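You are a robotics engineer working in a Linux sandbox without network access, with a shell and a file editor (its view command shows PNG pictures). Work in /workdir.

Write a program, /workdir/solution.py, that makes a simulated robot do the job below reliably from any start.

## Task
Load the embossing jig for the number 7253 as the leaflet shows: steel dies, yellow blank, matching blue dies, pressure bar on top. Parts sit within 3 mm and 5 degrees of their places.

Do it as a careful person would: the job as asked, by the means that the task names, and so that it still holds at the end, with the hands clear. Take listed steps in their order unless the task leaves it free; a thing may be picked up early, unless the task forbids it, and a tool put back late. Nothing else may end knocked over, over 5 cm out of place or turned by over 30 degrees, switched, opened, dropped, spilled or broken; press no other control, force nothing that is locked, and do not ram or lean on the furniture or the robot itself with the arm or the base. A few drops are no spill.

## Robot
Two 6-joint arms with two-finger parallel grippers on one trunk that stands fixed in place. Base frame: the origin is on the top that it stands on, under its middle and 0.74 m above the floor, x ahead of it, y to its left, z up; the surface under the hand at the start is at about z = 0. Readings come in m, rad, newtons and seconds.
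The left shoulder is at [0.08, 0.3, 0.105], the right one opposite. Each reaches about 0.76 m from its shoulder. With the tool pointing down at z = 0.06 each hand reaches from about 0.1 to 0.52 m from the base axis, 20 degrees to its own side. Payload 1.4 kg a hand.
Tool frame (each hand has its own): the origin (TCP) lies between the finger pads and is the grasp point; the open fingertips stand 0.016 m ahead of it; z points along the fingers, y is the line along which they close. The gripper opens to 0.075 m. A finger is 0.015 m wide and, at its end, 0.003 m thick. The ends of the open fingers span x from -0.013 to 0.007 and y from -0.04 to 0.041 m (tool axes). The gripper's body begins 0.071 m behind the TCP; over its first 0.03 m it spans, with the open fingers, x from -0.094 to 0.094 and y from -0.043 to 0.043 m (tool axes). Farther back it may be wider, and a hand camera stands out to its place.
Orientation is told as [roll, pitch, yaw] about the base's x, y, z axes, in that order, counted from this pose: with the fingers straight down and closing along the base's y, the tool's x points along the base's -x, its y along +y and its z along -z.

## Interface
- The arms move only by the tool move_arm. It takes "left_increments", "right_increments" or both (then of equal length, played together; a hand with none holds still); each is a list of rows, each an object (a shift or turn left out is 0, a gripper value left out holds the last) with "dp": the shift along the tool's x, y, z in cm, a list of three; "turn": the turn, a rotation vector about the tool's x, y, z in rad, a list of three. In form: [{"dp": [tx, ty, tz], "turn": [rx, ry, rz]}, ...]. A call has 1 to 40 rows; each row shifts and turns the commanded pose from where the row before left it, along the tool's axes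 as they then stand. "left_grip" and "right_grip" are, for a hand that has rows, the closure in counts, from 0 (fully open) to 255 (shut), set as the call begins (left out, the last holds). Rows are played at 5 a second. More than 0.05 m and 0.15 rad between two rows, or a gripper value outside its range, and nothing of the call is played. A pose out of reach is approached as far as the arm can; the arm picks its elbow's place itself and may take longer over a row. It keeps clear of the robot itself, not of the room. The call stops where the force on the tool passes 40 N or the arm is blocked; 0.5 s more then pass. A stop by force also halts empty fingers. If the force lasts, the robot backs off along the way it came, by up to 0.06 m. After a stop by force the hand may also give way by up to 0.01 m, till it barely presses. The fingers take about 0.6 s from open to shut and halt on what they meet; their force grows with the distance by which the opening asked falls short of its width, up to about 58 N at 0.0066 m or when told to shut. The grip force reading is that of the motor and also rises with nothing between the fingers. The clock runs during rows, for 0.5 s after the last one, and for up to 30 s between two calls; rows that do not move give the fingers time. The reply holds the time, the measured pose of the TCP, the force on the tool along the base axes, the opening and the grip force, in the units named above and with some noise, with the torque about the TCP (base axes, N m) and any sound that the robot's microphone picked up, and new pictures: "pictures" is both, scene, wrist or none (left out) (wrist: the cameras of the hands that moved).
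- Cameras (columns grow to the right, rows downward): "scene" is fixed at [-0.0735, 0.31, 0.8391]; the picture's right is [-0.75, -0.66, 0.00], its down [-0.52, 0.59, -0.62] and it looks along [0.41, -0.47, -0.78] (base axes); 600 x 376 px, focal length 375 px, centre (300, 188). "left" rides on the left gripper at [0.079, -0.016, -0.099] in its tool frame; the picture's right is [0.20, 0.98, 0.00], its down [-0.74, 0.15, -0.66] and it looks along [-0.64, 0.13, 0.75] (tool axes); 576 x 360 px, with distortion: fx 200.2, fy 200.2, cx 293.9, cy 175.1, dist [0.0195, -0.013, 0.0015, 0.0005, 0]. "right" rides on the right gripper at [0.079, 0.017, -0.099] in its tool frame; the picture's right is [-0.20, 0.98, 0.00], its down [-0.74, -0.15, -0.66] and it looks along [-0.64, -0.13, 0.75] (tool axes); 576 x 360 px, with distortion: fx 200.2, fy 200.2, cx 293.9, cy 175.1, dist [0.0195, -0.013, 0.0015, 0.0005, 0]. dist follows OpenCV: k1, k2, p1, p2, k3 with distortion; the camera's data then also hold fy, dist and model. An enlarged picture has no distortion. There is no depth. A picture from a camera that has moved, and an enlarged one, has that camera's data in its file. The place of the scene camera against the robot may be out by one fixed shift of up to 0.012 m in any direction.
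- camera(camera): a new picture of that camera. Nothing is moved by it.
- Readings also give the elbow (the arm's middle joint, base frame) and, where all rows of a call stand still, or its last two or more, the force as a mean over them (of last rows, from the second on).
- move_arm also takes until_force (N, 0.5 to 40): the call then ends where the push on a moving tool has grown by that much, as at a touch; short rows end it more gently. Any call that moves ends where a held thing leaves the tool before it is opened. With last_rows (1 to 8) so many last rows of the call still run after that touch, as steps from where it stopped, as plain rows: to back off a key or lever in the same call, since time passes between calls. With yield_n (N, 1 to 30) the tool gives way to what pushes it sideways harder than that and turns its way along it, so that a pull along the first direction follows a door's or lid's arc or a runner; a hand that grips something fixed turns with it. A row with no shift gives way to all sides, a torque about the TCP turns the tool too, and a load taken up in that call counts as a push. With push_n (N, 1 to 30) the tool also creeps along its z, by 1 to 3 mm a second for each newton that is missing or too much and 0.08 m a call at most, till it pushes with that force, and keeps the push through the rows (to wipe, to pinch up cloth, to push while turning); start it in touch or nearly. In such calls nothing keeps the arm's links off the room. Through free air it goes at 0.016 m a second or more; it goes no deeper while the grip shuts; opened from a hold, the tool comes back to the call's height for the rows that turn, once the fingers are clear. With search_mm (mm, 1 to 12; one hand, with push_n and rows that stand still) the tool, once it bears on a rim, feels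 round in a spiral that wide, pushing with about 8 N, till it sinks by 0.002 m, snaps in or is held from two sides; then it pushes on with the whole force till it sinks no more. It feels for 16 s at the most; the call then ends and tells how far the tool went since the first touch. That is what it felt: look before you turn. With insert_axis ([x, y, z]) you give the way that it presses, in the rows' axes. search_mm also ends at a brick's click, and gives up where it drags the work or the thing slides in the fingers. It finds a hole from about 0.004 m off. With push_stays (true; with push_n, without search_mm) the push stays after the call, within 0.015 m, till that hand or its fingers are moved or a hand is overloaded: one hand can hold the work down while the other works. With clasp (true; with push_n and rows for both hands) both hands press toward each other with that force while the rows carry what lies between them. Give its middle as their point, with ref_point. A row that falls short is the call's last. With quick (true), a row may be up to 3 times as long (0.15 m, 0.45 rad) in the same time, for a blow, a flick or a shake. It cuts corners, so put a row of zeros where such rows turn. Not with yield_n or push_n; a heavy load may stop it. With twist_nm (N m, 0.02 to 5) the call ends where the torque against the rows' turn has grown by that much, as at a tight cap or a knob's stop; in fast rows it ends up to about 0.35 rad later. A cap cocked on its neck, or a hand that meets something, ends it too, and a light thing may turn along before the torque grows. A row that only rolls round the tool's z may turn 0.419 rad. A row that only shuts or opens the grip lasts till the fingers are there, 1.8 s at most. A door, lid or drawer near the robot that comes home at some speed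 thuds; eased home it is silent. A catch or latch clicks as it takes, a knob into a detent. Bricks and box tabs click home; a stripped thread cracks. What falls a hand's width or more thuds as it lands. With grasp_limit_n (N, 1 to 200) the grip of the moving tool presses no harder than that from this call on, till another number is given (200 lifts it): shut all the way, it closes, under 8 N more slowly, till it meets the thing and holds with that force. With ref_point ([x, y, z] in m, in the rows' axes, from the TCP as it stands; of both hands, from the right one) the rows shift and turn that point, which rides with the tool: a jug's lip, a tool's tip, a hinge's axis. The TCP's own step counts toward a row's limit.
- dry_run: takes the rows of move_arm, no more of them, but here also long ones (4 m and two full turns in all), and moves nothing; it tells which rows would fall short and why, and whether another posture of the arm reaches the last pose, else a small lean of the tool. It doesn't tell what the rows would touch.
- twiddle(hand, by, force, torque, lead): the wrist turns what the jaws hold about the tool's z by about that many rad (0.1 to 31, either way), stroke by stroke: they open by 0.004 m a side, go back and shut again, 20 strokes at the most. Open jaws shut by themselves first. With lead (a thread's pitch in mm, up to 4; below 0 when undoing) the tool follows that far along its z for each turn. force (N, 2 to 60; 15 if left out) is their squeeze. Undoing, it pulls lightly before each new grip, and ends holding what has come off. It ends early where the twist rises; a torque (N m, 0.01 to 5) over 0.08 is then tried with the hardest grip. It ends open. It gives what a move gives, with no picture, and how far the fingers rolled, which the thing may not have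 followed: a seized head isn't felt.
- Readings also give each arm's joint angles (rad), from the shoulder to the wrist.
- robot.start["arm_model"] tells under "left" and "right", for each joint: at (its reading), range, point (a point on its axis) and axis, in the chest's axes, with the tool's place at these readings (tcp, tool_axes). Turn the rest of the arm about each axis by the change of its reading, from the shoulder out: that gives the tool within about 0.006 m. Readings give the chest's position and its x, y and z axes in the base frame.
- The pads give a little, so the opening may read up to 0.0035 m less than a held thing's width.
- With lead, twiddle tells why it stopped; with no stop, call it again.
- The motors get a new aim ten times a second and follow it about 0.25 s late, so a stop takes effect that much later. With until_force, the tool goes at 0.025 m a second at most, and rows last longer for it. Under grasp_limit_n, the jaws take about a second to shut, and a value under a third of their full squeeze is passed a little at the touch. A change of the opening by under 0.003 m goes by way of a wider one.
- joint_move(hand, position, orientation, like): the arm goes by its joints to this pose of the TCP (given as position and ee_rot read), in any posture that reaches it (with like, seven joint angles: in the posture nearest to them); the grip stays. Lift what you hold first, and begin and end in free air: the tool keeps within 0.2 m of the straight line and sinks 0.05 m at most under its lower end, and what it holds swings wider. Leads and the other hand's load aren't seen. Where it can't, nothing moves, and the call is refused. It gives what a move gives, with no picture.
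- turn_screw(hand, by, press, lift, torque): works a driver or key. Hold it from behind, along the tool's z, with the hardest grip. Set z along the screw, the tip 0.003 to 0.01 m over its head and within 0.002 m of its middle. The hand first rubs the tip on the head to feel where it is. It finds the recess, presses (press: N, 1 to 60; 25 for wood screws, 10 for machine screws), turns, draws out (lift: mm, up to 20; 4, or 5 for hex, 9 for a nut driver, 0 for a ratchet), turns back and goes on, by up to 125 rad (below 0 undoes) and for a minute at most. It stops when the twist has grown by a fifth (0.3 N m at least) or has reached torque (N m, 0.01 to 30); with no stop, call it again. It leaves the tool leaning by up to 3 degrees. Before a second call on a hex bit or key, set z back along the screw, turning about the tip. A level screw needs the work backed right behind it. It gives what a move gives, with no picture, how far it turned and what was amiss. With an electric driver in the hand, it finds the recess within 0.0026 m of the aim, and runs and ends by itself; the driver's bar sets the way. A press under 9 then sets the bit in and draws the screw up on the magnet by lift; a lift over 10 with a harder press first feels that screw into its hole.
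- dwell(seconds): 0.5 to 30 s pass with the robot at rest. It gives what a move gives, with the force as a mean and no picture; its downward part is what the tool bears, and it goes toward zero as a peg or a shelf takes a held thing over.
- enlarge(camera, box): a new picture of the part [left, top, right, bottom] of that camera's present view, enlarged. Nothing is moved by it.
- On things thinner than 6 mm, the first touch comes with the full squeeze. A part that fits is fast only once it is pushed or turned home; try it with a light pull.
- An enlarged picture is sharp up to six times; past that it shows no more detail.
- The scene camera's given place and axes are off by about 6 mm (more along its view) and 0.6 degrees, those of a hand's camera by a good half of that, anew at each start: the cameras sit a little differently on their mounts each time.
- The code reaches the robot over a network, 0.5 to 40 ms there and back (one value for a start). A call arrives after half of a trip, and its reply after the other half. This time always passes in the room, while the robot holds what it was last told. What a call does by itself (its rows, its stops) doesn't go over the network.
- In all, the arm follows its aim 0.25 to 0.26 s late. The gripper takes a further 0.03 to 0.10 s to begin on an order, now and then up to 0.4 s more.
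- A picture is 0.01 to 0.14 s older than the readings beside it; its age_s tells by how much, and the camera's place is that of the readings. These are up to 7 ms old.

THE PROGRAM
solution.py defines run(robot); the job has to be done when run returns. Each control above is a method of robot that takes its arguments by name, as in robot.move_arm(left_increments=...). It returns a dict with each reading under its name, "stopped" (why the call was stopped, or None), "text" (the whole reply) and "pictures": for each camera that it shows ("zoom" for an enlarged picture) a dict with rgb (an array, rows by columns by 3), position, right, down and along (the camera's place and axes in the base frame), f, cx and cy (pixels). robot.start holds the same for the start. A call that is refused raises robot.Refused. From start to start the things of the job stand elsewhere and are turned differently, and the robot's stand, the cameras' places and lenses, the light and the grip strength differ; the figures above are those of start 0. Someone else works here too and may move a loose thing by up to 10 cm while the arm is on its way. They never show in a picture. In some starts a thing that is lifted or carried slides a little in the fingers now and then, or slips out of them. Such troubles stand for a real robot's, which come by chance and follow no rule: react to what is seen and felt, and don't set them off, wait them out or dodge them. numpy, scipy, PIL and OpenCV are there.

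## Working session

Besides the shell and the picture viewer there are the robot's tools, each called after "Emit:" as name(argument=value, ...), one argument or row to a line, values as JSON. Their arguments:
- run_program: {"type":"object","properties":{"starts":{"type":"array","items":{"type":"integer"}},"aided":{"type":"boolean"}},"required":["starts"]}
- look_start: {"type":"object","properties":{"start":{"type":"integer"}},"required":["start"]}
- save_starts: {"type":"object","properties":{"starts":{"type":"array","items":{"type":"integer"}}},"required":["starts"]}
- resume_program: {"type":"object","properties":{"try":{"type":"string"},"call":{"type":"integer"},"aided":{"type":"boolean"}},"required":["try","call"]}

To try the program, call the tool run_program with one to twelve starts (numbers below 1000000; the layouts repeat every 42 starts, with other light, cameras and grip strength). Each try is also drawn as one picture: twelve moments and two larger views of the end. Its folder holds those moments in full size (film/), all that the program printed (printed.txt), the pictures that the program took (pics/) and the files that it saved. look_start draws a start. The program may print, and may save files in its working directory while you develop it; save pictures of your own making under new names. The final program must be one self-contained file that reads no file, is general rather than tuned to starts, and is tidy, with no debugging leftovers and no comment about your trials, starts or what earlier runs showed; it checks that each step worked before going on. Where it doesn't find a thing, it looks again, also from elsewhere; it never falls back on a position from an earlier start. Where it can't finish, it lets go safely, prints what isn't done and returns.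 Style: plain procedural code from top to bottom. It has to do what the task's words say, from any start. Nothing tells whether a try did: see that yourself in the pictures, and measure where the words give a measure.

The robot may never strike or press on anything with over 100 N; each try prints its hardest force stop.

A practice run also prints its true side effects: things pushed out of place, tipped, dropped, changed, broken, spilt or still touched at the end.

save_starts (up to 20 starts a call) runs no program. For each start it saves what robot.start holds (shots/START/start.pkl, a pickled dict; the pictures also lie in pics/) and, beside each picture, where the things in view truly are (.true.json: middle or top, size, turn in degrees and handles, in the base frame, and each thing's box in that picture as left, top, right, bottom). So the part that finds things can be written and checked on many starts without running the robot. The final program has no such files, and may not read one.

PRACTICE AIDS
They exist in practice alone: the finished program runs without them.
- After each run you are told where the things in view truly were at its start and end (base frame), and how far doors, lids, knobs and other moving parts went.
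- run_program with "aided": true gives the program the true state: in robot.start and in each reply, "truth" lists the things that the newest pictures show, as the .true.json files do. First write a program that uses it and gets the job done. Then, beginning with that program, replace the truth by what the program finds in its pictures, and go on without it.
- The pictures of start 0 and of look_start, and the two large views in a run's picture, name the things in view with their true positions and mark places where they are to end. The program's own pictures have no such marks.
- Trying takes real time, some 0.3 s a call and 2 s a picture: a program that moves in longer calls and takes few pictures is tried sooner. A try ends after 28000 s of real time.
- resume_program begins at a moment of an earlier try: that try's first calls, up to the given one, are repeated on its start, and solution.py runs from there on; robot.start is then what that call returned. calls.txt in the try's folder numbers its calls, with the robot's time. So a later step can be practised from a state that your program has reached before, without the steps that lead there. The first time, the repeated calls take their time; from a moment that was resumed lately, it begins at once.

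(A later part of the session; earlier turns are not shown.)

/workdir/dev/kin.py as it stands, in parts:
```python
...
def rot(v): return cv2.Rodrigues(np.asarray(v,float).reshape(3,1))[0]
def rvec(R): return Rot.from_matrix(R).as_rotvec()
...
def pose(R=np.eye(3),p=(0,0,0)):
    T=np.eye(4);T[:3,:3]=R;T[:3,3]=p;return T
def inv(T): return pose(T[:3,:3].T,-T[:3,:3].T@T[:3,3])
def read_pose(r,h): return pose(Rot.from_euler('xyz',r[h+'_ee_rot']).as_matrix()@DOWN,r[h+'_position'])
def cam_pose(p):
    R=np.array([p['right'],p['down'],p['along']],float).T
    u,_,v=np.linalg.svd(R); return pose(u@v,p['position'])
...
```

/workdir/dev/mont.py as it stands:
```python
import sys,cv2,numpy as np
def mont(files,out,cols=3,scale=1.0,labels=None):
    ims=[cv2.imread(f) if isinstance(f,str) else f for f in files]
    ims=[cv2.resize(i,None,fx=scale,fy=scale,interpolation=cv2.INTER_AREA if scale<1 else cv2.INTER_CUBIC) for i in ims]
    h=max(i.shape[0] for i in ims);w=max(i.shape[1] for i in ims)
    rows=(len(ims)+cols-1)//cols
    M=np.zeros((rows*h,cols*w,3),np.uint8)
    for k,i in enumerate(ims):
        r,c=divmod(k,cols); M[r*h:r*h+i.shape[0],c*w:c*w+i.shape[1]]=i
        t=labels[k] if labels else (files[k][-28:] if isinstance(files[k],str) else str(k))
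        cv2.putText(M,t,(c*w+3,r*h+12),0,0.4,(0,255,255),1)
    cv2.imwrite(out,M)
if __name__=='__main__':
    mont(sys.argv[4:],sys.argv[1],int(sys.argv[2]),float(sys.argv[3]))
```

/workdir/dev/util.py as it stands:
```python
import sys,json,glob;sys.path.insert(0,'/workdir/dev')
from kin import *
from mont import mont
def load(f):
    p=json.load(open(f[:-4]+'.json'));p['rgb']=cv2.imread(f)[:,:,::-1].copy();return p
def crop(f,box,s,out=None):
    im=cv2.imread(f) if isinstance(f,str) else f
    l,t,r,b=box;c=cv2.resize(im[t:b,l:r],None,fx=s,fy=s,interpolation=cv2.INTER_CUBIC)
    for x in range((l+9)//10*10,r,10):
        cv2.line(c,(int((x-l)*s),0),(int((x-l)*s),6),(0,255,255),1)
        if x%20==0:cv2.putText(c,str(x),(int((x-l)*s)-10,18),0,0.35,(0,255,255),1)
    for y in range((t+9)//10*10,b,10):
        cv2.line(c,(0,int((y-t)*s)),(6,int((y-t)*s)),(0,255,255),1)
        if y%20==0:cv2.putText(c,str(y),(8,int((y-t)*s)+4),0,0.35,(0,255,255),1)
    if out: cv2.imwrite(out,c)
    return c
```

View /workdir/tmp/m.png

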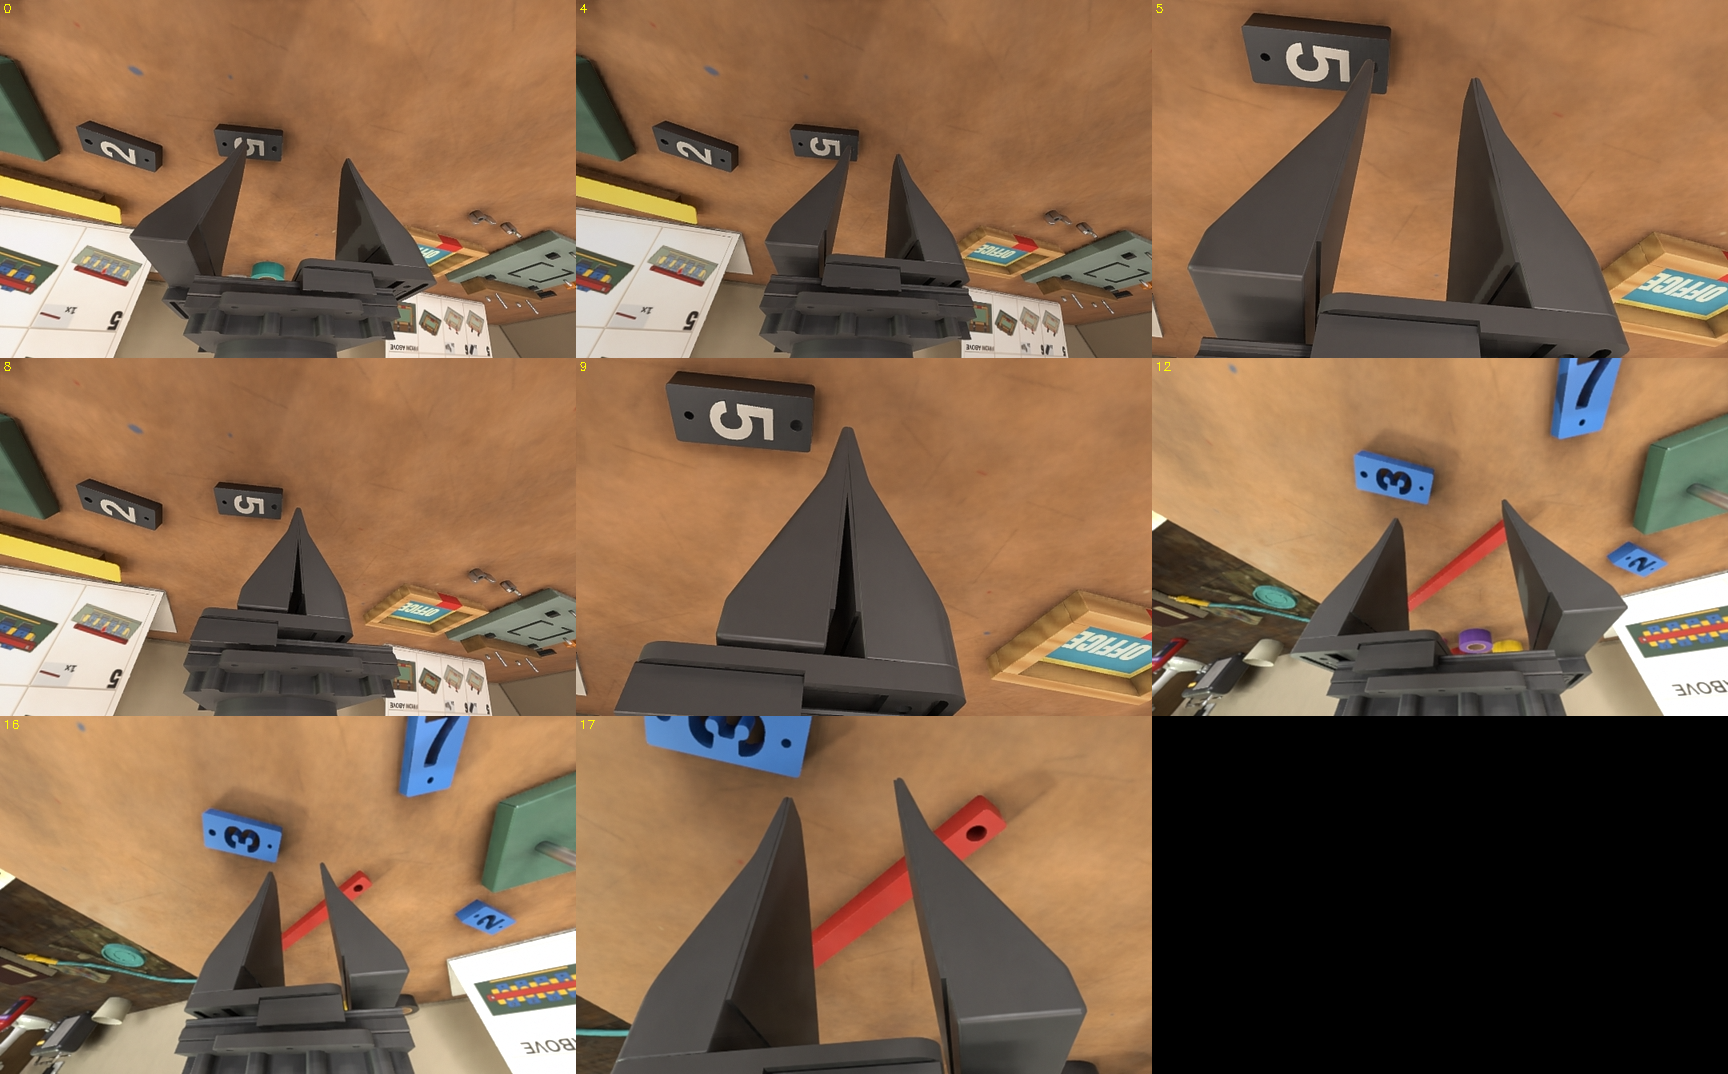

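View /workdir/tmp/m2.png

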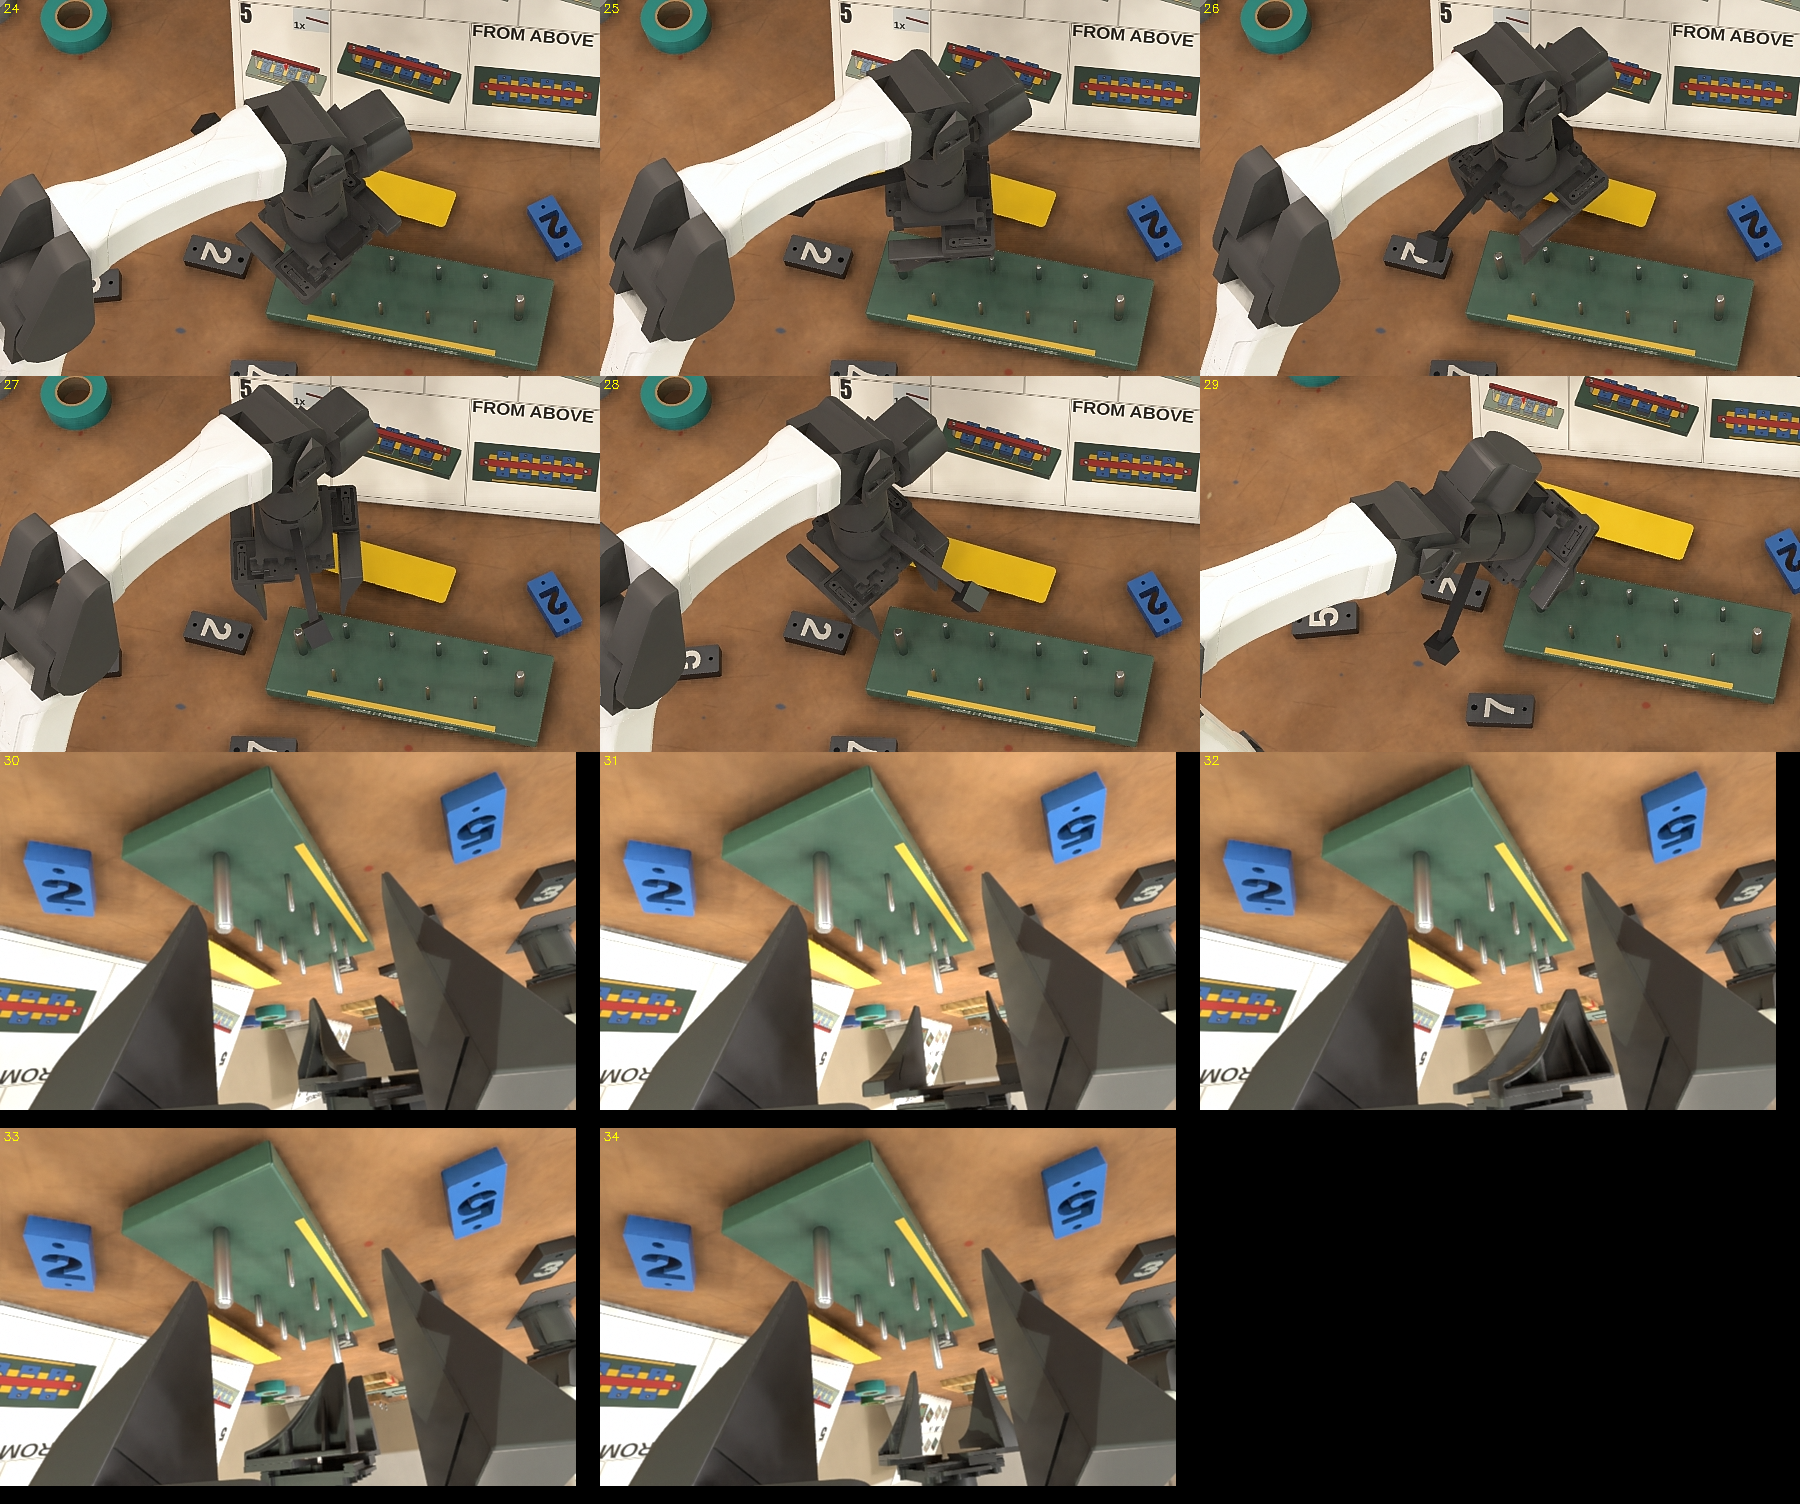

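```bash
cd /workdir; cat > dev/t1.py <<'E'
from util import *
from scipy.optimize import least_squares
def tipin(rgb,guess,rad):
    s=4
    x0,y0=int(guess[0]-rad),int(guess[1]-rad)
    if x0<0 or y0<0: return None
    c=cv2.resize(rgb[y0:y0+3*rad,x0:x0+2*rad],None,fx=s,fy=s,interpolation=cv2.INTER_CUBIC).astype(float)
    d=c[...,0]-c[...,2];bg=np.median(d[:rad*s//2])
    if bg<30 or np.percentile(d[:rad*s//2],5)<25: return None
    m=(d<bg*0.55).astype(np.uint8);n,lab,st,_=cv2.connectedComponentsWithStats(m)
    k=1+np.argmax(st[1:,4]);ys,xs=np.nonzero(lab==k);t=ys.min()
    if t<2:return None
    return np.array([x0+(xs[ys<t+s*1.5].mean()+.5)/s,y0+t/s])
def und(p,uv):
    if 'dist' in p:
        K=np.array([[p['f'],0,p['cx']],[0,p['f'],p['cy']],[0,0,1]]);return cv2.undistortPoints(np.array([[uv]],float),K,np.array(p['dist'],float))[0,0]
    return (uv-[p['cx'],p['cy']])/p['f']
def pr(Tc,X):
    c=(np.array(X)-Tc[:3,3])@Tc[:3,:3];return c[:2]/c[2]
for h in ('left','right'):
  res=[];giv=[]
  for s in range(32):
    d=pickle.load(open(f'../shots/{s}/start.pkl','rb'));p=d['pictures'][h];Tc=inv(read_pose(d,h))@cam_pose(p)
    obs=[tipin(p['rgb'],pr(Tc,[0,y,0.016])*p['f']+[p['cx'],p['cy']],14) for y in(-.039,.039)]
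    if any(o is None for o in obs): continue
    f=lambda t:np.concatenate([pr(Tc,np.array([0,y,0.016])+t)-und(p,o) for y,o in zip((-.039,.039),obs)])*200
    r=least_squares(f,[0,0,0]);res.append(r.x*1000);giv.append(Tc[:3,3]*1000)
    print(h,s,obs,r.x*1000,r.fun.round(2),Tc[:3,3]*1000)
  print(np.mean(res,0),np.std(res,0),np.mean(giv,0),np.std(giv,0),np.std(np.array(res)-giv,0))
E
cd dev; python3 t1.py
```

```text
left 0 [array([233.7138, 141.75  ]), array([349.2361, 161.5   ])] [ 3.3406 -0.5413 -5.137 ] [ 0.02 -0.14 -0.03  0.15] [ 77.4284 -15.7424 -99.3527]
left 1 [array([237.8304, 142.25  ]), array([346.9497, 161.    ])] [ 0.1039 -1.1196  1.5534] [-0.  0.  0. -0.] [ 78.3953 -17.4955 -99.0574]
left 4 [array([232.5507, 134.75  ]), array([352.3062, 155.75  ])] [ 9.9855 -2.4474 -6.2757] [ 0.01 -0.05 -0.01  0.05] [ 78.264  -17.1844 -99.2143]
left 5 [array([237.934, 132.5  ]), array([352.7674, 153.5   ])] [ 9.1788  1.6438 -0.9625] [-0.06  0.36  0.07 -0.39] [ 78.8256 -15.2389 -99.1347]
left 6 [array([226.882, 134.   ]), array([345.5824, 155.5   ])] [ 8.6408 -7.0167 -4.8636] [-0.06  0.37  0.07 -0.4 ] [ 78.3325 -18.0391 -99.2958]
left 7 [array([241., 139.]), array([350.5893, 158.75  ])] [2.2612 2.4029 1.5233] [-0.07  0.39  0.07 -0.43] [ 77.8996 -16.2958 -99.4603]
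left 9 [array([237.685, 141.75 ]), array([348.5731, 161.5   ])] [ 3.9652  1.134  -0.5039] [-0.04  0.22  0.04 -0.24] [ 80.6442 -15.5547 -99.1624]
left 10 [array([229.8887, 132.75  ]), array([346.0221, 153.25  ])] [ 7.8209 -5.8922 -1.5491] [-0.01  0.07  0.01 -0.08] [ 77.9806 -17.7708 -99.2007]
left 13 [array([238.0293, 137.25  ]), array([354.116, 157.5  ])] [ 6.941   0.6867 -4.0664] [-0.02  0.09  0.02 -0.1 ] [ 77.7303 -17.0411 -99.2415]
left 14 [array([232.9712, 134.5   ]), array([349.2064, 155.    ])] [ 8.228  -0.6192 -2.7773] [ 0.   -0.03 -0.    0.03] [ 78.5409 -14.9626 -99.2949]
left 18 [array([231.1908, 138.5   ]), array([346.6949, 157.75  ])] [ 4.578  -3.0248 -3.369 ] [ 0.07 -0.43 -0.08  0.46] [ 77.5306 -15.9418 -99.4908]
left 19 [array([231.8969, 138.5   ]), array([347.0511, 160.    ])] [ 4.1366 -2.9581 -3.9411] [-0.12  0.68  0.13 -0.74] [ 77.4998 -16.6953 -99.4073]
left 20 [array([239.2816, 141.25  ]), array([350.4512, 160.75  ])] [ 1.5404  2.6633 -1.0147] [-0.03  0.2   0.04 -0.22] [ 77.7569 -14.89   -99.431 ]
left 23 [array([234.7525, 138.25  ]), array([350.3859, 158.75  ])] [ 7.5332 -2.1628 -4.103 ] [-0.04  0.21  0.04 -0.23] [ 79.7    -17.7957 -99.4439]
left 24 [array([229.5462, 136.5   ]), array([347.8405, 156.5   ])] [ 8.5773 -4.9245 -5.2537] [ 0.03 -0.2  -0.04  0.21] [ 78.8988 -17.6964 -99.4287]
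left 25 [array([236.7197, 139.5   ]), array([350.7808, 159.75  ])] [ 5.8552 -0.8645 -3.1424] [-0.05  0.32  0.06 -0.34] [ 79.5317 -17.4381 -99.3261]
left 26 [array([235.2396, 138.75  ]), array([351.9217, 158.5   ])] [ 6.085  -0.7626 -4.7418] [ 0.06 -0.32 -0.06  0.35] [ 77.331  -16.9442 -99.2642]
left 27 [array([238.4986, 141.5   ]), array([345.3592, 157.75  ])] [ 0.4844 -1.4431  5.166 ] [ 0.18 -1.04 -0.19  1.11] [ 79.9313 -17.7376 -99.1555]
left 31 [array([233.9375, 136.5   ]), array([347.0366, 156.5   ])] [ 5.9691 -1.0157 -0.501 ] [-0.04  0.22  0.04 -0.23] [ 79.2419 -15.1419 -99.418 ]
[ 5.5382 -1.3822 -2.3137] [2.9277 2.5564 2.8278] [ 78.4981 -16.6109 -99.3042] [0.926  1.063  0.1242] [3.0593 2.0346 2.7891]
right 2 [array([237.3956, 158.75  ]), array([353.7474, 138.5   ])] [ 7.404   0.5669 -3.8813] [ 0.02  0.09 -0.02 -0.09] [ 79.0909  15.9912 -98.6929]
right 3 [array([240.7927, 154.25  ]), array([354.912, 133.75 ])] [ 7.2746  2.9621 -0.3199] [-0.04 -0.2   0.03  0.19] [ 78.8031  16.5941 -99.2755]
right 4 [array([231.8265, 161.5   ]), array([355.7961, 141.75  ])] [ 10.3712   0.4753 -12.0589] [ 0.13  0.77 -0.12 -0.71] [ 79.0248  16.4367 -98.8462]
right 5 [array([239.5726, 162.    ]), array([351.416, 144.   ])] [ 1.79   -0.4567 -1.6335] [ 0.09  0.54 -0.08 -0.5 ] [ 78.9594  15.9857 -98.9543]
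right 7 [array([236.5863, 155.5   ]), array([363.0197, 131.75  ])] [ 14.8378   4.9239 -10.7777] [-0.11 -0.64  0.1   0.59] [ 79.2935  16.292  -98.7997]
right 10 [array([234.6553, 155.75  ]), array([348.6895, 135.5   ])] [ 8.1498 -1.3772 -1.1118] [-0.   -0.02  0.    0.02] [ 79.3945  16.6947 -98.9048]
right 11 [array([244.9026, 151.25  ]), array([355.0694, 141.5   ])] [1.8286 3.5123 4.6681] [ 0.84  4.81 -0.79 -4.48] [ 78.7222  16.2837 -99.351 ]
right 13 [array([237.6978, 162.5   ]), array([351.0893, 144.    ])] [ 3.2477 -0.4153 -3.0849] [ 0.09  0.53 -0.08 -0.49] [ 79.337   16.4549 -98.5992]
right 16 [array([232.7401, 158.    ]), array([352.5804, 137.25  ])] [ 9.787   0.5187 -6.9825] [ 0.01  0.07 -0.01 -0.06] [ 78.674   17.2063 -98.6589]
right 18 [array([240.5013, 157.75  ]), array([362.3827, 135.75  ])] [10.5843  4.8279 -8.1532] [-0.07 -0.38  0.06  0.35] [ 79.3675  16.3437 -98.8039]
right 20 [array([238.2139, 158.25  ]), array([349.125, 139.25 ])] [ 3.9944 -1.3882  0.9042] [ 0.03  0.17 -0.03 -0.16] [ 79.261   15.9918 -98.9574]
right 22 [array([243.0236, 161.75  ]), array([358.0354, 142.75  ])] [ 3.7192  3.071  -3.975 ] [ 0.05  0.29 -0.05 -0.27] [ 79.3723  15.8508 -98.7504]
right 23 [array([233.1117, 156.25  ]), array([347.7926, 137.25  ])] [ 7.3962 -1.8113 -1.9005] [ 0.12  0.67 -0.11 -0.62] [ 78.5415  17.1581 -98.7597]
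right 24 [array([229.0435, 158.25  ]), array([353.1002, 137.25  ])] [ 12.7666  -0.3776 -10.6989] [ 0.09  0.53 -0.09 -0.48] [ 78.9608  16.7447 -98.7576]
right 25 [array([244.0162, 160.25  ]), array([356.0814, 140.25  ])] [ 2.512   3.65   -0.4139] [-0.04 -0.23  0.04  0.21] [ 78.9095  16.7148 -98.7502]
right 27 [array([241.7671, 155.25  ]), array([350.15, 142.25])] [0.2637 0.9065 4.9374] [ 0.52  2.98 -0.48 -2.77] [ 78.5932  16.9919 -98.7802]
right 28 [array([237.3049, 156.    ]), array([354.2425, 136.    ])] [ 8.6194  1.2515 -3.5595] [ 0.07  0.41 -0.07 -0.38] [ 79.0946  16.0926 -98.8822]
right 29 [array([234.6419, 157.75  ]), array([349.5638, 137.75  ])] [ 6.9591 -1.57   -2.6758] [ 0.02  0.1  -0.02 -0.09] [ 78.9225  16.0369 -98.7401]
right 30 [array([239.257, 156.5  ]), array([350.8897, 140.    ])] [ 4.007  -0.1142  1.0312] [ 0.27  1.53 -0.25 -1.42] [ 78.9122  16.2182 -99.0159]
right 31 [array([233.8694, 155.75  ]), array([350.3942, 135.    ])] [ 9.3417 -1.1426 -3.4555] [-0.01 -0.04  0.01  0.04] [ 78.8589  16.084  -99.1151]
[ 6.7427  0.9007 -3.1571] [3.8562 2.1191 4.5821] [ 79.0047  16.4083 -98.8698] [0.2605 0.3947 0.1911] [3.8069 2.183  4.6692]
```

```bash
cd /workdir; cat > dev/fit0.py <<'E'
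from util import *
def ramp(x,a,b): return np.clip((x-a)/(b-a),0,1)
def prepare(p,T=None):
    rgb=p['rgb'].astype(np.float32);l=np.log(cv2.GaussianBlur(rgb,(0,0),0.7)+6)
    u=l[...,0]-l[...,1];v=l[...,2]-l[...,1]
    m=(u>0.15)&(u<0.6)&(v<-0.15)&(v>-0.65)&(l[...,1]>3.6)
    lum=l.mean(2)
    if m.mean()>0.08:
        u=u-np.clip(np.median(u[m])-0.33,-.1,.1);v=v-np.clip(np.median(v[m])+0.38,-.1,.1);lum=lum-np.median(lum[m])
    else: lum=lum-np.log(100)
    neutral=ramp(np.maximum(abs(u-0.02),abs(v+0.03)),0.22,0.13)
    M=dict(green=ramp(-(u+v),0.1,0.24)*ramp(u,0.14,0.02)*ramp(v,-0.7,-0.55),yellow=ramp(v,-0.6,-0.85)*ramp(u,0.5,0.38)*ramp(lum,-0.35,-0.1),
      red=ramp(u+0.85*v,0.18,0.4)*ramp(u,0.3,0.45),blue=ramp(v-u,0.25,0.55),gray=neutral*ramp(lum,0.5,0.25),white=neutral*ramp(lum,0.15,0.45),
      table=ramp(u,0.14,0.22)*ramp(v,-0.14,-0.24)*ramp(v,-0.8,-0.65)*ramp(u+0.85*v,0.3,0.18))
    M={k:x.astype(np.float32) for k,x in M.items()}
    return dict(rgb=rgb,lum=lum.astype(np.float32),maps=M,T=cam_pose(p) if T is None else T,f=p['f'],c=np.array([p['cx'],p['cy']]))
def project(V,X):
    c=(np.asarray(X)-V['T'][:3,3])@V['T'][:3,:3];z=np.maximum(c[...,2:],1e-3)
    return V['f']*c[...,:2]/z+V['c']
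def apply(T,X): return np.asarray(X,float)@T[:3,:3].T+T[:3,3]
def sample(im,uv):
    uv=(uv-0.5).astype(np.float32);return cv2.remap(im,uv[...,0],uv[...,1],cv2.INTER_LINEAR,borderMode=cv2.BORDER_REPLICATE)
def unit(v): return v/np.linalg.norm(v,axis=-1,keepdims=True)
def trace(poly,z,step,trim=0):
    P=[];N=[];poly=np.array(poly,float)
    for a,b in zip(poly,np.roll(poly,-1,0)):
        L=np.linalg.norm(b-a);t=(b-a)/L;n=max(1,int(round((L-2*trim)/step)))
        for s in trim+(np.arange(n)+.5)/n*(L-2*trim): P.append([*(a+t*s),z]);N.append([t[1],-t[0],0])
    return np.array(P),np.array(N)
def rect(a,b,x=0,y=0): return [(x-a,y-b),(x+a,y-b),(x+a,y+b),(x-a,y+b)]
def circle(x,y,r,z,n=20):
    a=np.arange(n)*2*np.pi/n;d=np.c_[np.cos(a),np.sin(a),0*a];return [x,y,z]+r*d,-d
def silhouette(P,N,eye,h,r=0):
    # P on the top outline; sides that face the eye show their lower edge
    t=np.cross([0,0,1],N);Q=P-r*N-[0,0,r]
    face=((eye-P)*N).sum(1)>0;Q[face,2]-=h-2*r
    m=unit(np.cross(t,Q-eye));m*=np.sign((m*(N+np.outer(np.where(face,-1,1),[0,0,1]))).sum(1))[:,None]
    return Q+r*m,t,m,face
G=dict(jh=0.016,jr=0.0015,sy=-0.045,sw=0.003,sl=0.1,sz=0.0162,dh=0.014,big=0.00325,small=0.00235,hy=0.026,bx=0.117,br=0.0055,digit={},dz=0.016)
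def edges(name,eye):
    out=[]
    def flat(P,N,kind): out.append((P,np.cross([0,0,1],N),N,kind))
    def box(a,b,h,step,trim,kind,r=0):
        P,N=trace(rect(a,b),h,step,trim);Q,t,m,face=silhouette(P,N,eye,h,r)
        out.append((Q[~face],t[~face],m[~face],kind));out.append((Q[face],t[face],m[face],kind+' foot'));return P[face],N[face]
    if name=='jig':
        box(.145,.05,G['jh'],.003,.004,'green',G['jr'])
        flat(*trace(rect(G['sl'],G['sw'],0,G['sy']),G['sz'],.003,.001),'yellow')
    elif name=='blank': box(.11,.0225,.001,.003,.005,'yellow')
    elif name=='bar':
        box(.13,.009,.014,.003,.004,'red')
        for x in(-1,1): flat(*circle(x*G['bx'],0,G['br'],.014),'red hole')
    else:
        c='gray' if name[0]=='s' else 'blue'
        P,N=box(.016,.034,G['dh'],.002,.003,c)
        flat(P,N,c+' crease')
        flat(*circle(0,G['hy'],G['big'],G['dh']),c+' hole');flat(*circle(0,-G['hy'],G['small'],G['dh'],16),c+' hole')
        if name in G['digit']:
            P,N=trace(G['digit'][name],G['dz'] if c=='gray' else G['dh'],.0015)
            flat(P,N,'white') if c=='gray' else flat(P,-N,'blue hole')
    return out
def seek(V,uv,n,kind,reach):
    s=np.arange(-np.ceil(reach)-4,np.ceil(reach)+4.01,0.5)
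    at=uv[:,None]+n[:,None]*s[None,:,None]
    col=sample(V['rgb'],at);name=kind.split()[0];mem=sample(V['maps'][name],at)
    g=np.linalg.norm(col[:,9:-7]-col[:,7:-9],axis=2)
    inner,outer=mem[:,3:-13],mem[:,13:-3];b=col.mean(2)+8;drop=np.log(b[:,4:-12]/b[:,12:-4])
    if 'hole' in kind: ok=inner*ramp(drop,0.05,0.3)
    elif 'crease' in kind: ok=inner*ramp(abs(drop),0.03,0.2)
    elif kind=='gray foot': ok=ramp(-drop,0.05,0.3)*(1-outer)
    else: ok=inner*(1-outer)
    s=s[8:-8];rel=g/(b[:,8:-8]+20)
    peak=np.zeros_like(g,bool);peak[:,1:-1]=(g[:,1:-1]>=g[:,:-2])&(g[:,1:-1]>g[:,2:])
    score=peak*ok*np.sqrt(np.minimum(rel,0.5))*(rel>0.03)*np.exp(-0.7*(s/reach)**2)
    k=np.clip(score.argmax(1),2,len(s)-3);i=np.arange(len(k))
    w=np.stack([g[i,k+d] for d in(-2,-1,0,1,2)],1);w=np.maximum(w-0.5*w[:,2:3],0)+1e-9
    return s[k]+0.5*(w@np.arange(-2,3))/w.sum(1),(score[i,k]>0)*ok[i,k]*ramp(rel[i,k],0.02,0.12)
def measure(name,V,T,reach):
    eye=apply(inv(T),V['T'][:3,3]);R=[]
    H,W=V['lum'].shape
    for P,t,m,kind in edges(name,eye):
        if not len(P): continue
        X=apply(T,P);uv=project(V,X);d=unit(project(V,apply(T,P+1e-4*t))-uv);n=np.c_[d[:,1],-d[:,0]]
        n*=np.sign(((project(V,apply(T,P+1e-4*m))-uv)*n).sum(1))[:,None]
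        c=(X-V['T'][:3,3])@V['T'][:3,:3]
        ok=(uv>3).all(1)&(uv<[W-3,H-3]).all(1)&(c[:,2]>0.02)
        if 'mask' in V: ok&=sample(V['mask'],uv[None])[0]==0
        if not ok.any(): continue
        X,uv,n,c=X[ok],uv[ok],n[ok],c[ok]
        e,w=seek(V,uv,n,kind,reach)
        gc=np.c_[n,-(n*c[:,:2]).sum(1)/c[:,2]]*V['f']/c[:,2:];gw=gc@V['T'][:3,:3].T
        R.append((np.c_[gw,np.cross(X-T[:3,3],gw)],e,w*(0.5 if 'foot' in kind else 1),uv,n,[kind]*len(e),P[ok]))
    return [np.concatenate(x) for x in zip(*R)] if R else None
def fit(name,views,T0,sig=(0.02,0.1),reaches=(24,16,10,7,5,3.5,2.5,2,2)):
    T=T0.copy();prior=np.diag(1/np.repeat(sig,3)**2)
    for reach in reaches:
        ms=[m for m in(measure(name,V,T,reach) for V in views) if m]
        if not ms: return T,0,None
        J,e,w,uv,n,kind,P=[np.concatenate(x) for x in zip(*ms)]
        x0=np.r_[T[:3,3]-T0[:3,3],rvec(T[:3,:3]@T0[:3,:3].T)];x=np.zeros(6)
        for sc in reach*np.array([0.6,0.4,0.3,0.2,0.2]):
            ww=w/(1+((e-J@x)/sc)**2)**2/(0.25*reach)**2/4
            A=J.T@(J*ww[:,None])+prior;x=np.linalg.solve(A,J.T@(ww*e)-prior@x0)
        T=pose(rot(x[3:])@T[:3,:3],T[:3,3]+x[:3])
    r=e-J@x;good=(w>0.15)&(abs(r)<1)
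    return T,good.mean(),dict(J=J,r=r,w=w,uv=uv,n=n,kind=kind,P=P,good=good,cov=np.linalg.inv(A),rms=np.sqrt((r[good]**2).mean()) if good.any() else 9)
def draw(V,info,s=1):
    im=cv2.resize(V['rgb'][:,:,::-1].astype(np.uint8),None,fx=s,fy=s,interpolation=cv2.INTER_CUBIC)
    if info:
        for p,g in zip(info['uv'],info['good']): cv2.circle(im,(int(p[0]*s),int(p[1]*s)),1 if s<2 else 1,(0,255,0) if g else (255,0,255),-1)
    return im
def fingers_mask(V,tool,width,grow=4):
    m=np.zeros(V['lum'].shape,np.uint8)
    for s in(-1,1):
        P=[(x,s*(width/2+y),z) for z,x0,x1,th in((.019,-.008,.008,.004),(-.045,-.04,.024,.026),(-.075,-.09,.024,.026)) for x in(x0,x1) for y in(-.001,th)]
        cv2.fillConvexPoly(m,cv2.convexHull(np.clip(project(V,apply(tool,P)),-3e4,3e4).astype(np.int32)),255)
    return m
def best_fit(name,V,T0,span=0.015):
    best=None
    for dx,dy in((0,0),(1,0),(-1,0),(0,1),(0,-1)):
        T=T0.copy();T[:2,3]+=span*np.array([dx,dy]);r=fit(name,[V],T,reaches=(40,30,24,16,10,7,5,3.5,2.5,2,2))
        if best is None or r[1]>best[1]: best=r
        if best[1]>0.75: break
    return best
E
cat > dev/t2.py <<'E'
from fit0 import *
out=[];ims=[]
for s in (2,5,9,12,14,24):
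    L=pickle.load(open(f'../runs/006_start{s}/log.pkl','rb'))
    for i,l in enumerate(L):
        V=prepare(l['pic']);T,q,info=best_fit('jig',V,l['J'])
        tool=read_pose(l['r'],l['h']);true=l['J']@inv(T)@tool
        sd=np.sqrt(np.diag(info['cov']))
        if s==2: print(s,l['h'],'%.2f %.2f'%(q,info['rms']),'dp',(1000*(true[:3,3]-tool[:3,3])).round(1),'dr',np.degrees(rvec(true[:3,:3]@tool[:3,:3].T)).round(2),'sd',(sd[:3]*1000).round(2),np.degrees(sd[3:]).round(2),(1000*(inv(tool)@V['T'])[:3,3]).round(1))
        out.append(dict(s=s,h=l['h'],q=q,T=T,info=info,cam=V['T'],J=l['J'],r=l['r'],cmd=l['cmd'],f=V['f']))
        if s==2 and i%3==0: ims.append(draw(V,info))
pickle.dump(out,open('../tmp/jigfits.pkl','wb'));mont(ims[:9],'../tmp/m.png',3)
print(np.sort([o['q'] for o in out]).round(2))
E
cd dev; time python3 t2.py
```

```text
2 left 0.77 0.26 dp [ 0.2 -6.5 -9.2] dr [ 3.26 -2.69 -3.3 ] sd [0.13 0.2  0.25] [0.19 1.   0.11] [ 80.4 -17.  -99.1]
2 left 0.84 0.23 dp [-0.3 -8.2 -9.8] dr [ 2.93 -3.46 -3.56] sd [0.11 1.08 0.36] [0.34 0.54 0.08] [ 80.3 -16.3 -99.2]
2 left 0.90 0.22 dp [  2.    5.4 -18. ] dr [ 3.33 -3.37 -3.59] sd [0.23 0.96 0.78] [0.27 0.45 0.09] [ 77.6 -16.1 -99.6]
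2 left 0.85 0.27 dp [  2.3   4.7 -14.7] dr [ 3.46 -3.33 -3.73] sd [0.57 0.86 1.31] [0.31 0.58 0.16] [ 77.8 -15.8 -99.4]
2 left 0.84 0.21 dp [ -1.7   4.8 -17.7] dr [ 2.78 -3.3  -4.23] sd [0.12 0.94 0.63] [0.29 0.65 0.06] [ 77.9 -16.5 -99.7]
2 left 0.87 0.25 dp [  6.1  -3.7 -12.2] dr [ 3.3  -3.25 -3.02] sd [0.15 0.1  0.37] [0.19 0.32 0.07] [ 79.5 -15.  -99.8]
2 left 0.72 0.40 dp [ -1.5  -6.  -10.3] dr [ 2.54 -2.84 -3.43] sd [0.28 0.13 0.68] [0.19 1.08 0.08] [ 80.2 -16.6 -99.7]
2 left 0.83 0.41 dp [  6.8  -2.3 -13.8] dr [ 3.31 -3.64 -3.16] sd [0.15 0.32 0.25] [0.26 0.16 0.15] [ 79.1 -14.8 -99.7]
2 left 0.94 0.26 dp [  5.2   7.2 -23.8] dr [ 4.   -5.07 -2.92] sd [0.83 0.56 1.16] [0.33 0.34 0.23] [ 77.7 -16.  -99.5]
2 left 0.76 0.26 dp [  0.5  -8.8 -11.7] dr [ 3.42 -2.6  -3.01] sd [0.18 0.79 0.46] [0.3  0.57 0.14] [ 80.3 -16.2 -99.6]
2 left 0.87 0.33 dp [  4.8   2.3 -13.4] dr [ 3.44 -3.04 -3.29] sd [0.18 0.32 0.39] [0.23 0.25 0.1 ] [ 78.3 -15.5 -99.4]
2 left 0.75 0.42 dp [  0.7  -4.3 -11. ] dr [ 1.9  -1.83 -3.11] sd [0.16 0.17 0.34] [0.26 0.62 0.09] [ 80.3 -16.8 -99.7]
2 left 0.90 0.31 dp [  3.   -6.9 -11. ] dr [ 3.2  -4.02 -2.88] sd [0.28 0.58 0.52] [0.13 0.33 0.07] [ 80.4 -15.8 -99.7]
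2 left 0.77 0.31 dp [  4.6  -3.5 -18.5] dr [ 3.35 -5.63 -3.01] sd [0.88 0.44 1.21] [0.29 0.39 0.19] [ 79.7 -15.2 -99.2]
2 right 0.96 0.21 dp [ 0.4 -4.8 -9.4] dr [ 0.12  0.75 -0.3 ] sd [0.17 0.58 0.57] [0.27 0.67 0.07] [ 78.9  16.1 -99.3]
2 right 0.97 0.23 dp [ 1.8 -4.3 -8.4] dr [-0.05  1.53 -0.37] sd [0.1  0.35 0.21] [0.24 0.28 0.07] [ 79.   16.1 -99.3]
2 right 0.91 0.25 dp [  1.6  -2.5 -10.6] dr [-1.37  0.9  -0.79] sd [0.19 1.15 0.55] [0.27 0.42 0.08] [ 79.3  16.7 -98.9]
2 right 0.90 0.39 dp [-0.  -3.6 -9.7] dr [-0.58  1.25  0.07] sd [0.16 0.33 0.21] [0.24 0.16 0.14] [ 79.2  16.2 -99.2]
2 right 1.00 0.22 dp [-0.7 -0.7 -9.3] dr [-1.42  1.07 -0.13] sd [0.16 1.01 0.49] [0.22 0.53 0.07] [ 79.6  16.3 -98.9]
2 right 1.00 0.22 dp [  0.   -3.3 -11.4] dr [-0.88  1.02 -0.34] sd [0.22 0.62 0.52] [0.13 0.37 0.06] [ 79.2  16.7 -99.4]
2 right 0.90 0.26 dp [ 0.2 -3.4 -8.8] dr [-0.51  1.39  0.07] sd [0.16 0.3  0.26] [0.22 0.23 0.09] [ 79.5  16.1 -99.1]
2 right 0.92 0.33 dp [ 2.5 -5.6 -9.3] dr [-1.03  1.2  -0.65] sd [0.29 0.21 0.44] [0.27 0.25 0.14] [ 79.2  16.5 -98.8]
2 right 0.84 0.36 dp [ 0.1 -3.5 -8.1] dr [-0.2   1.17 -0.15] sd [0.17 0.38 0.21] [0.23 0.15 0.14] [ 79.1  16.2 -99.2]
2 right 0.96 0.19 dp [-0.9 -3.7 -9.3] dr [-0.07  0.36 -0.26] sd [0.2  0.86 0.64] [0.24 0.62 0.06] [ 79.   16.3 -98.9]
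2 right 0.88 0.30 dp [ 1.3 -5.4 -9.5] dr [-0.59  1.33 -0.22] sd [0.2  0.3  0.29] [0.24 0.22 0.12] [ 79.3  16.1 -99. ]
2 right 0.92 0.19 dp [-0.5 -4.  -9.5] dr [ 0.05  0.35 -0.23] sd [0.15 0.83 0.54] [0.35 0.58 0.07] [ 78.8  16.4 -98.8]
2 right 0.94 0.22 dp [ -0.8  -0.4 -10. ] dr [-0.94  1.1  -0.34] sd [0.21 1.93 0.72] [0.18 1.   0.04] [ 79.6  16.6 -99.2]
2 right 0.87 0.41 dp [ 2.1 -5.2 -9.1] dr [-0.6   1.1  -0.39] sd [0.16 0.39 0.19] [0.25 0.16 0.16] [ 79.3  15.6 -99.5]
[0.54 0.54 0.59 0.62 0.63 0.63 0.68 0.68 0.68 0.69 0.7  0.7  0.7  0.7  0.7  0.7  0.7  0.71 0.71 0.72 0.72 0.72 0.72 0.72 0.73 0.73 0.73 0.73 0.74 0.74 0.75 0.75 0.75
 0.75 0.76 0.76 0.76 0.77 0.77 0.77 0.77 0.78 0.78 0.79 0.79 0.79 0.79 0.83 0.83 0.84 0.84 0.84 0.84 0.84 0.84 0.85 0.85 0.86 0.86 0.86 0.86 0.86 0.87 0.87 0.87 0.87
 0.87 0.87 0.87 0.88 0.88 0.88 0.88 0.88 0.88 0.88 0.88 0.88 0.88 0.89 0.89 0.89 0.89 0.89 0.89 0.89 0.89 0.89 0.89 0.9  0.9  0.9  0.9  0.9  0.9  0.9  0.9  0.9  0.9
 0.91 0.91 0.91 0.91 0.91 0.91 0.91 0.91 0.91 0.91 0.92 0.92 0.92 0.92 0.92 0.92 0.93 0.93 0.93 0.93 0.93 0.93 0.93 0.93 0.93 0.93 0.93 0.93 0.93 0.94 0.94 0.94 0.94
 0.94 0.94 0.94 0.94 0.94 0.94 0.95 0.95 0.95 0.95 0.95 0.95 0.95 0.96 0.96 0.96 0.96 0.96 0.97 0.97 0.97 0.97 0.97 0.97 0.97 0.98 0.98 0.99 0.99 0.99 0.99 0.99 0.99
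 0.99 1.   1.  ]
real	0m16.915s
user	0m16.340s
sys	0m0.320s
```

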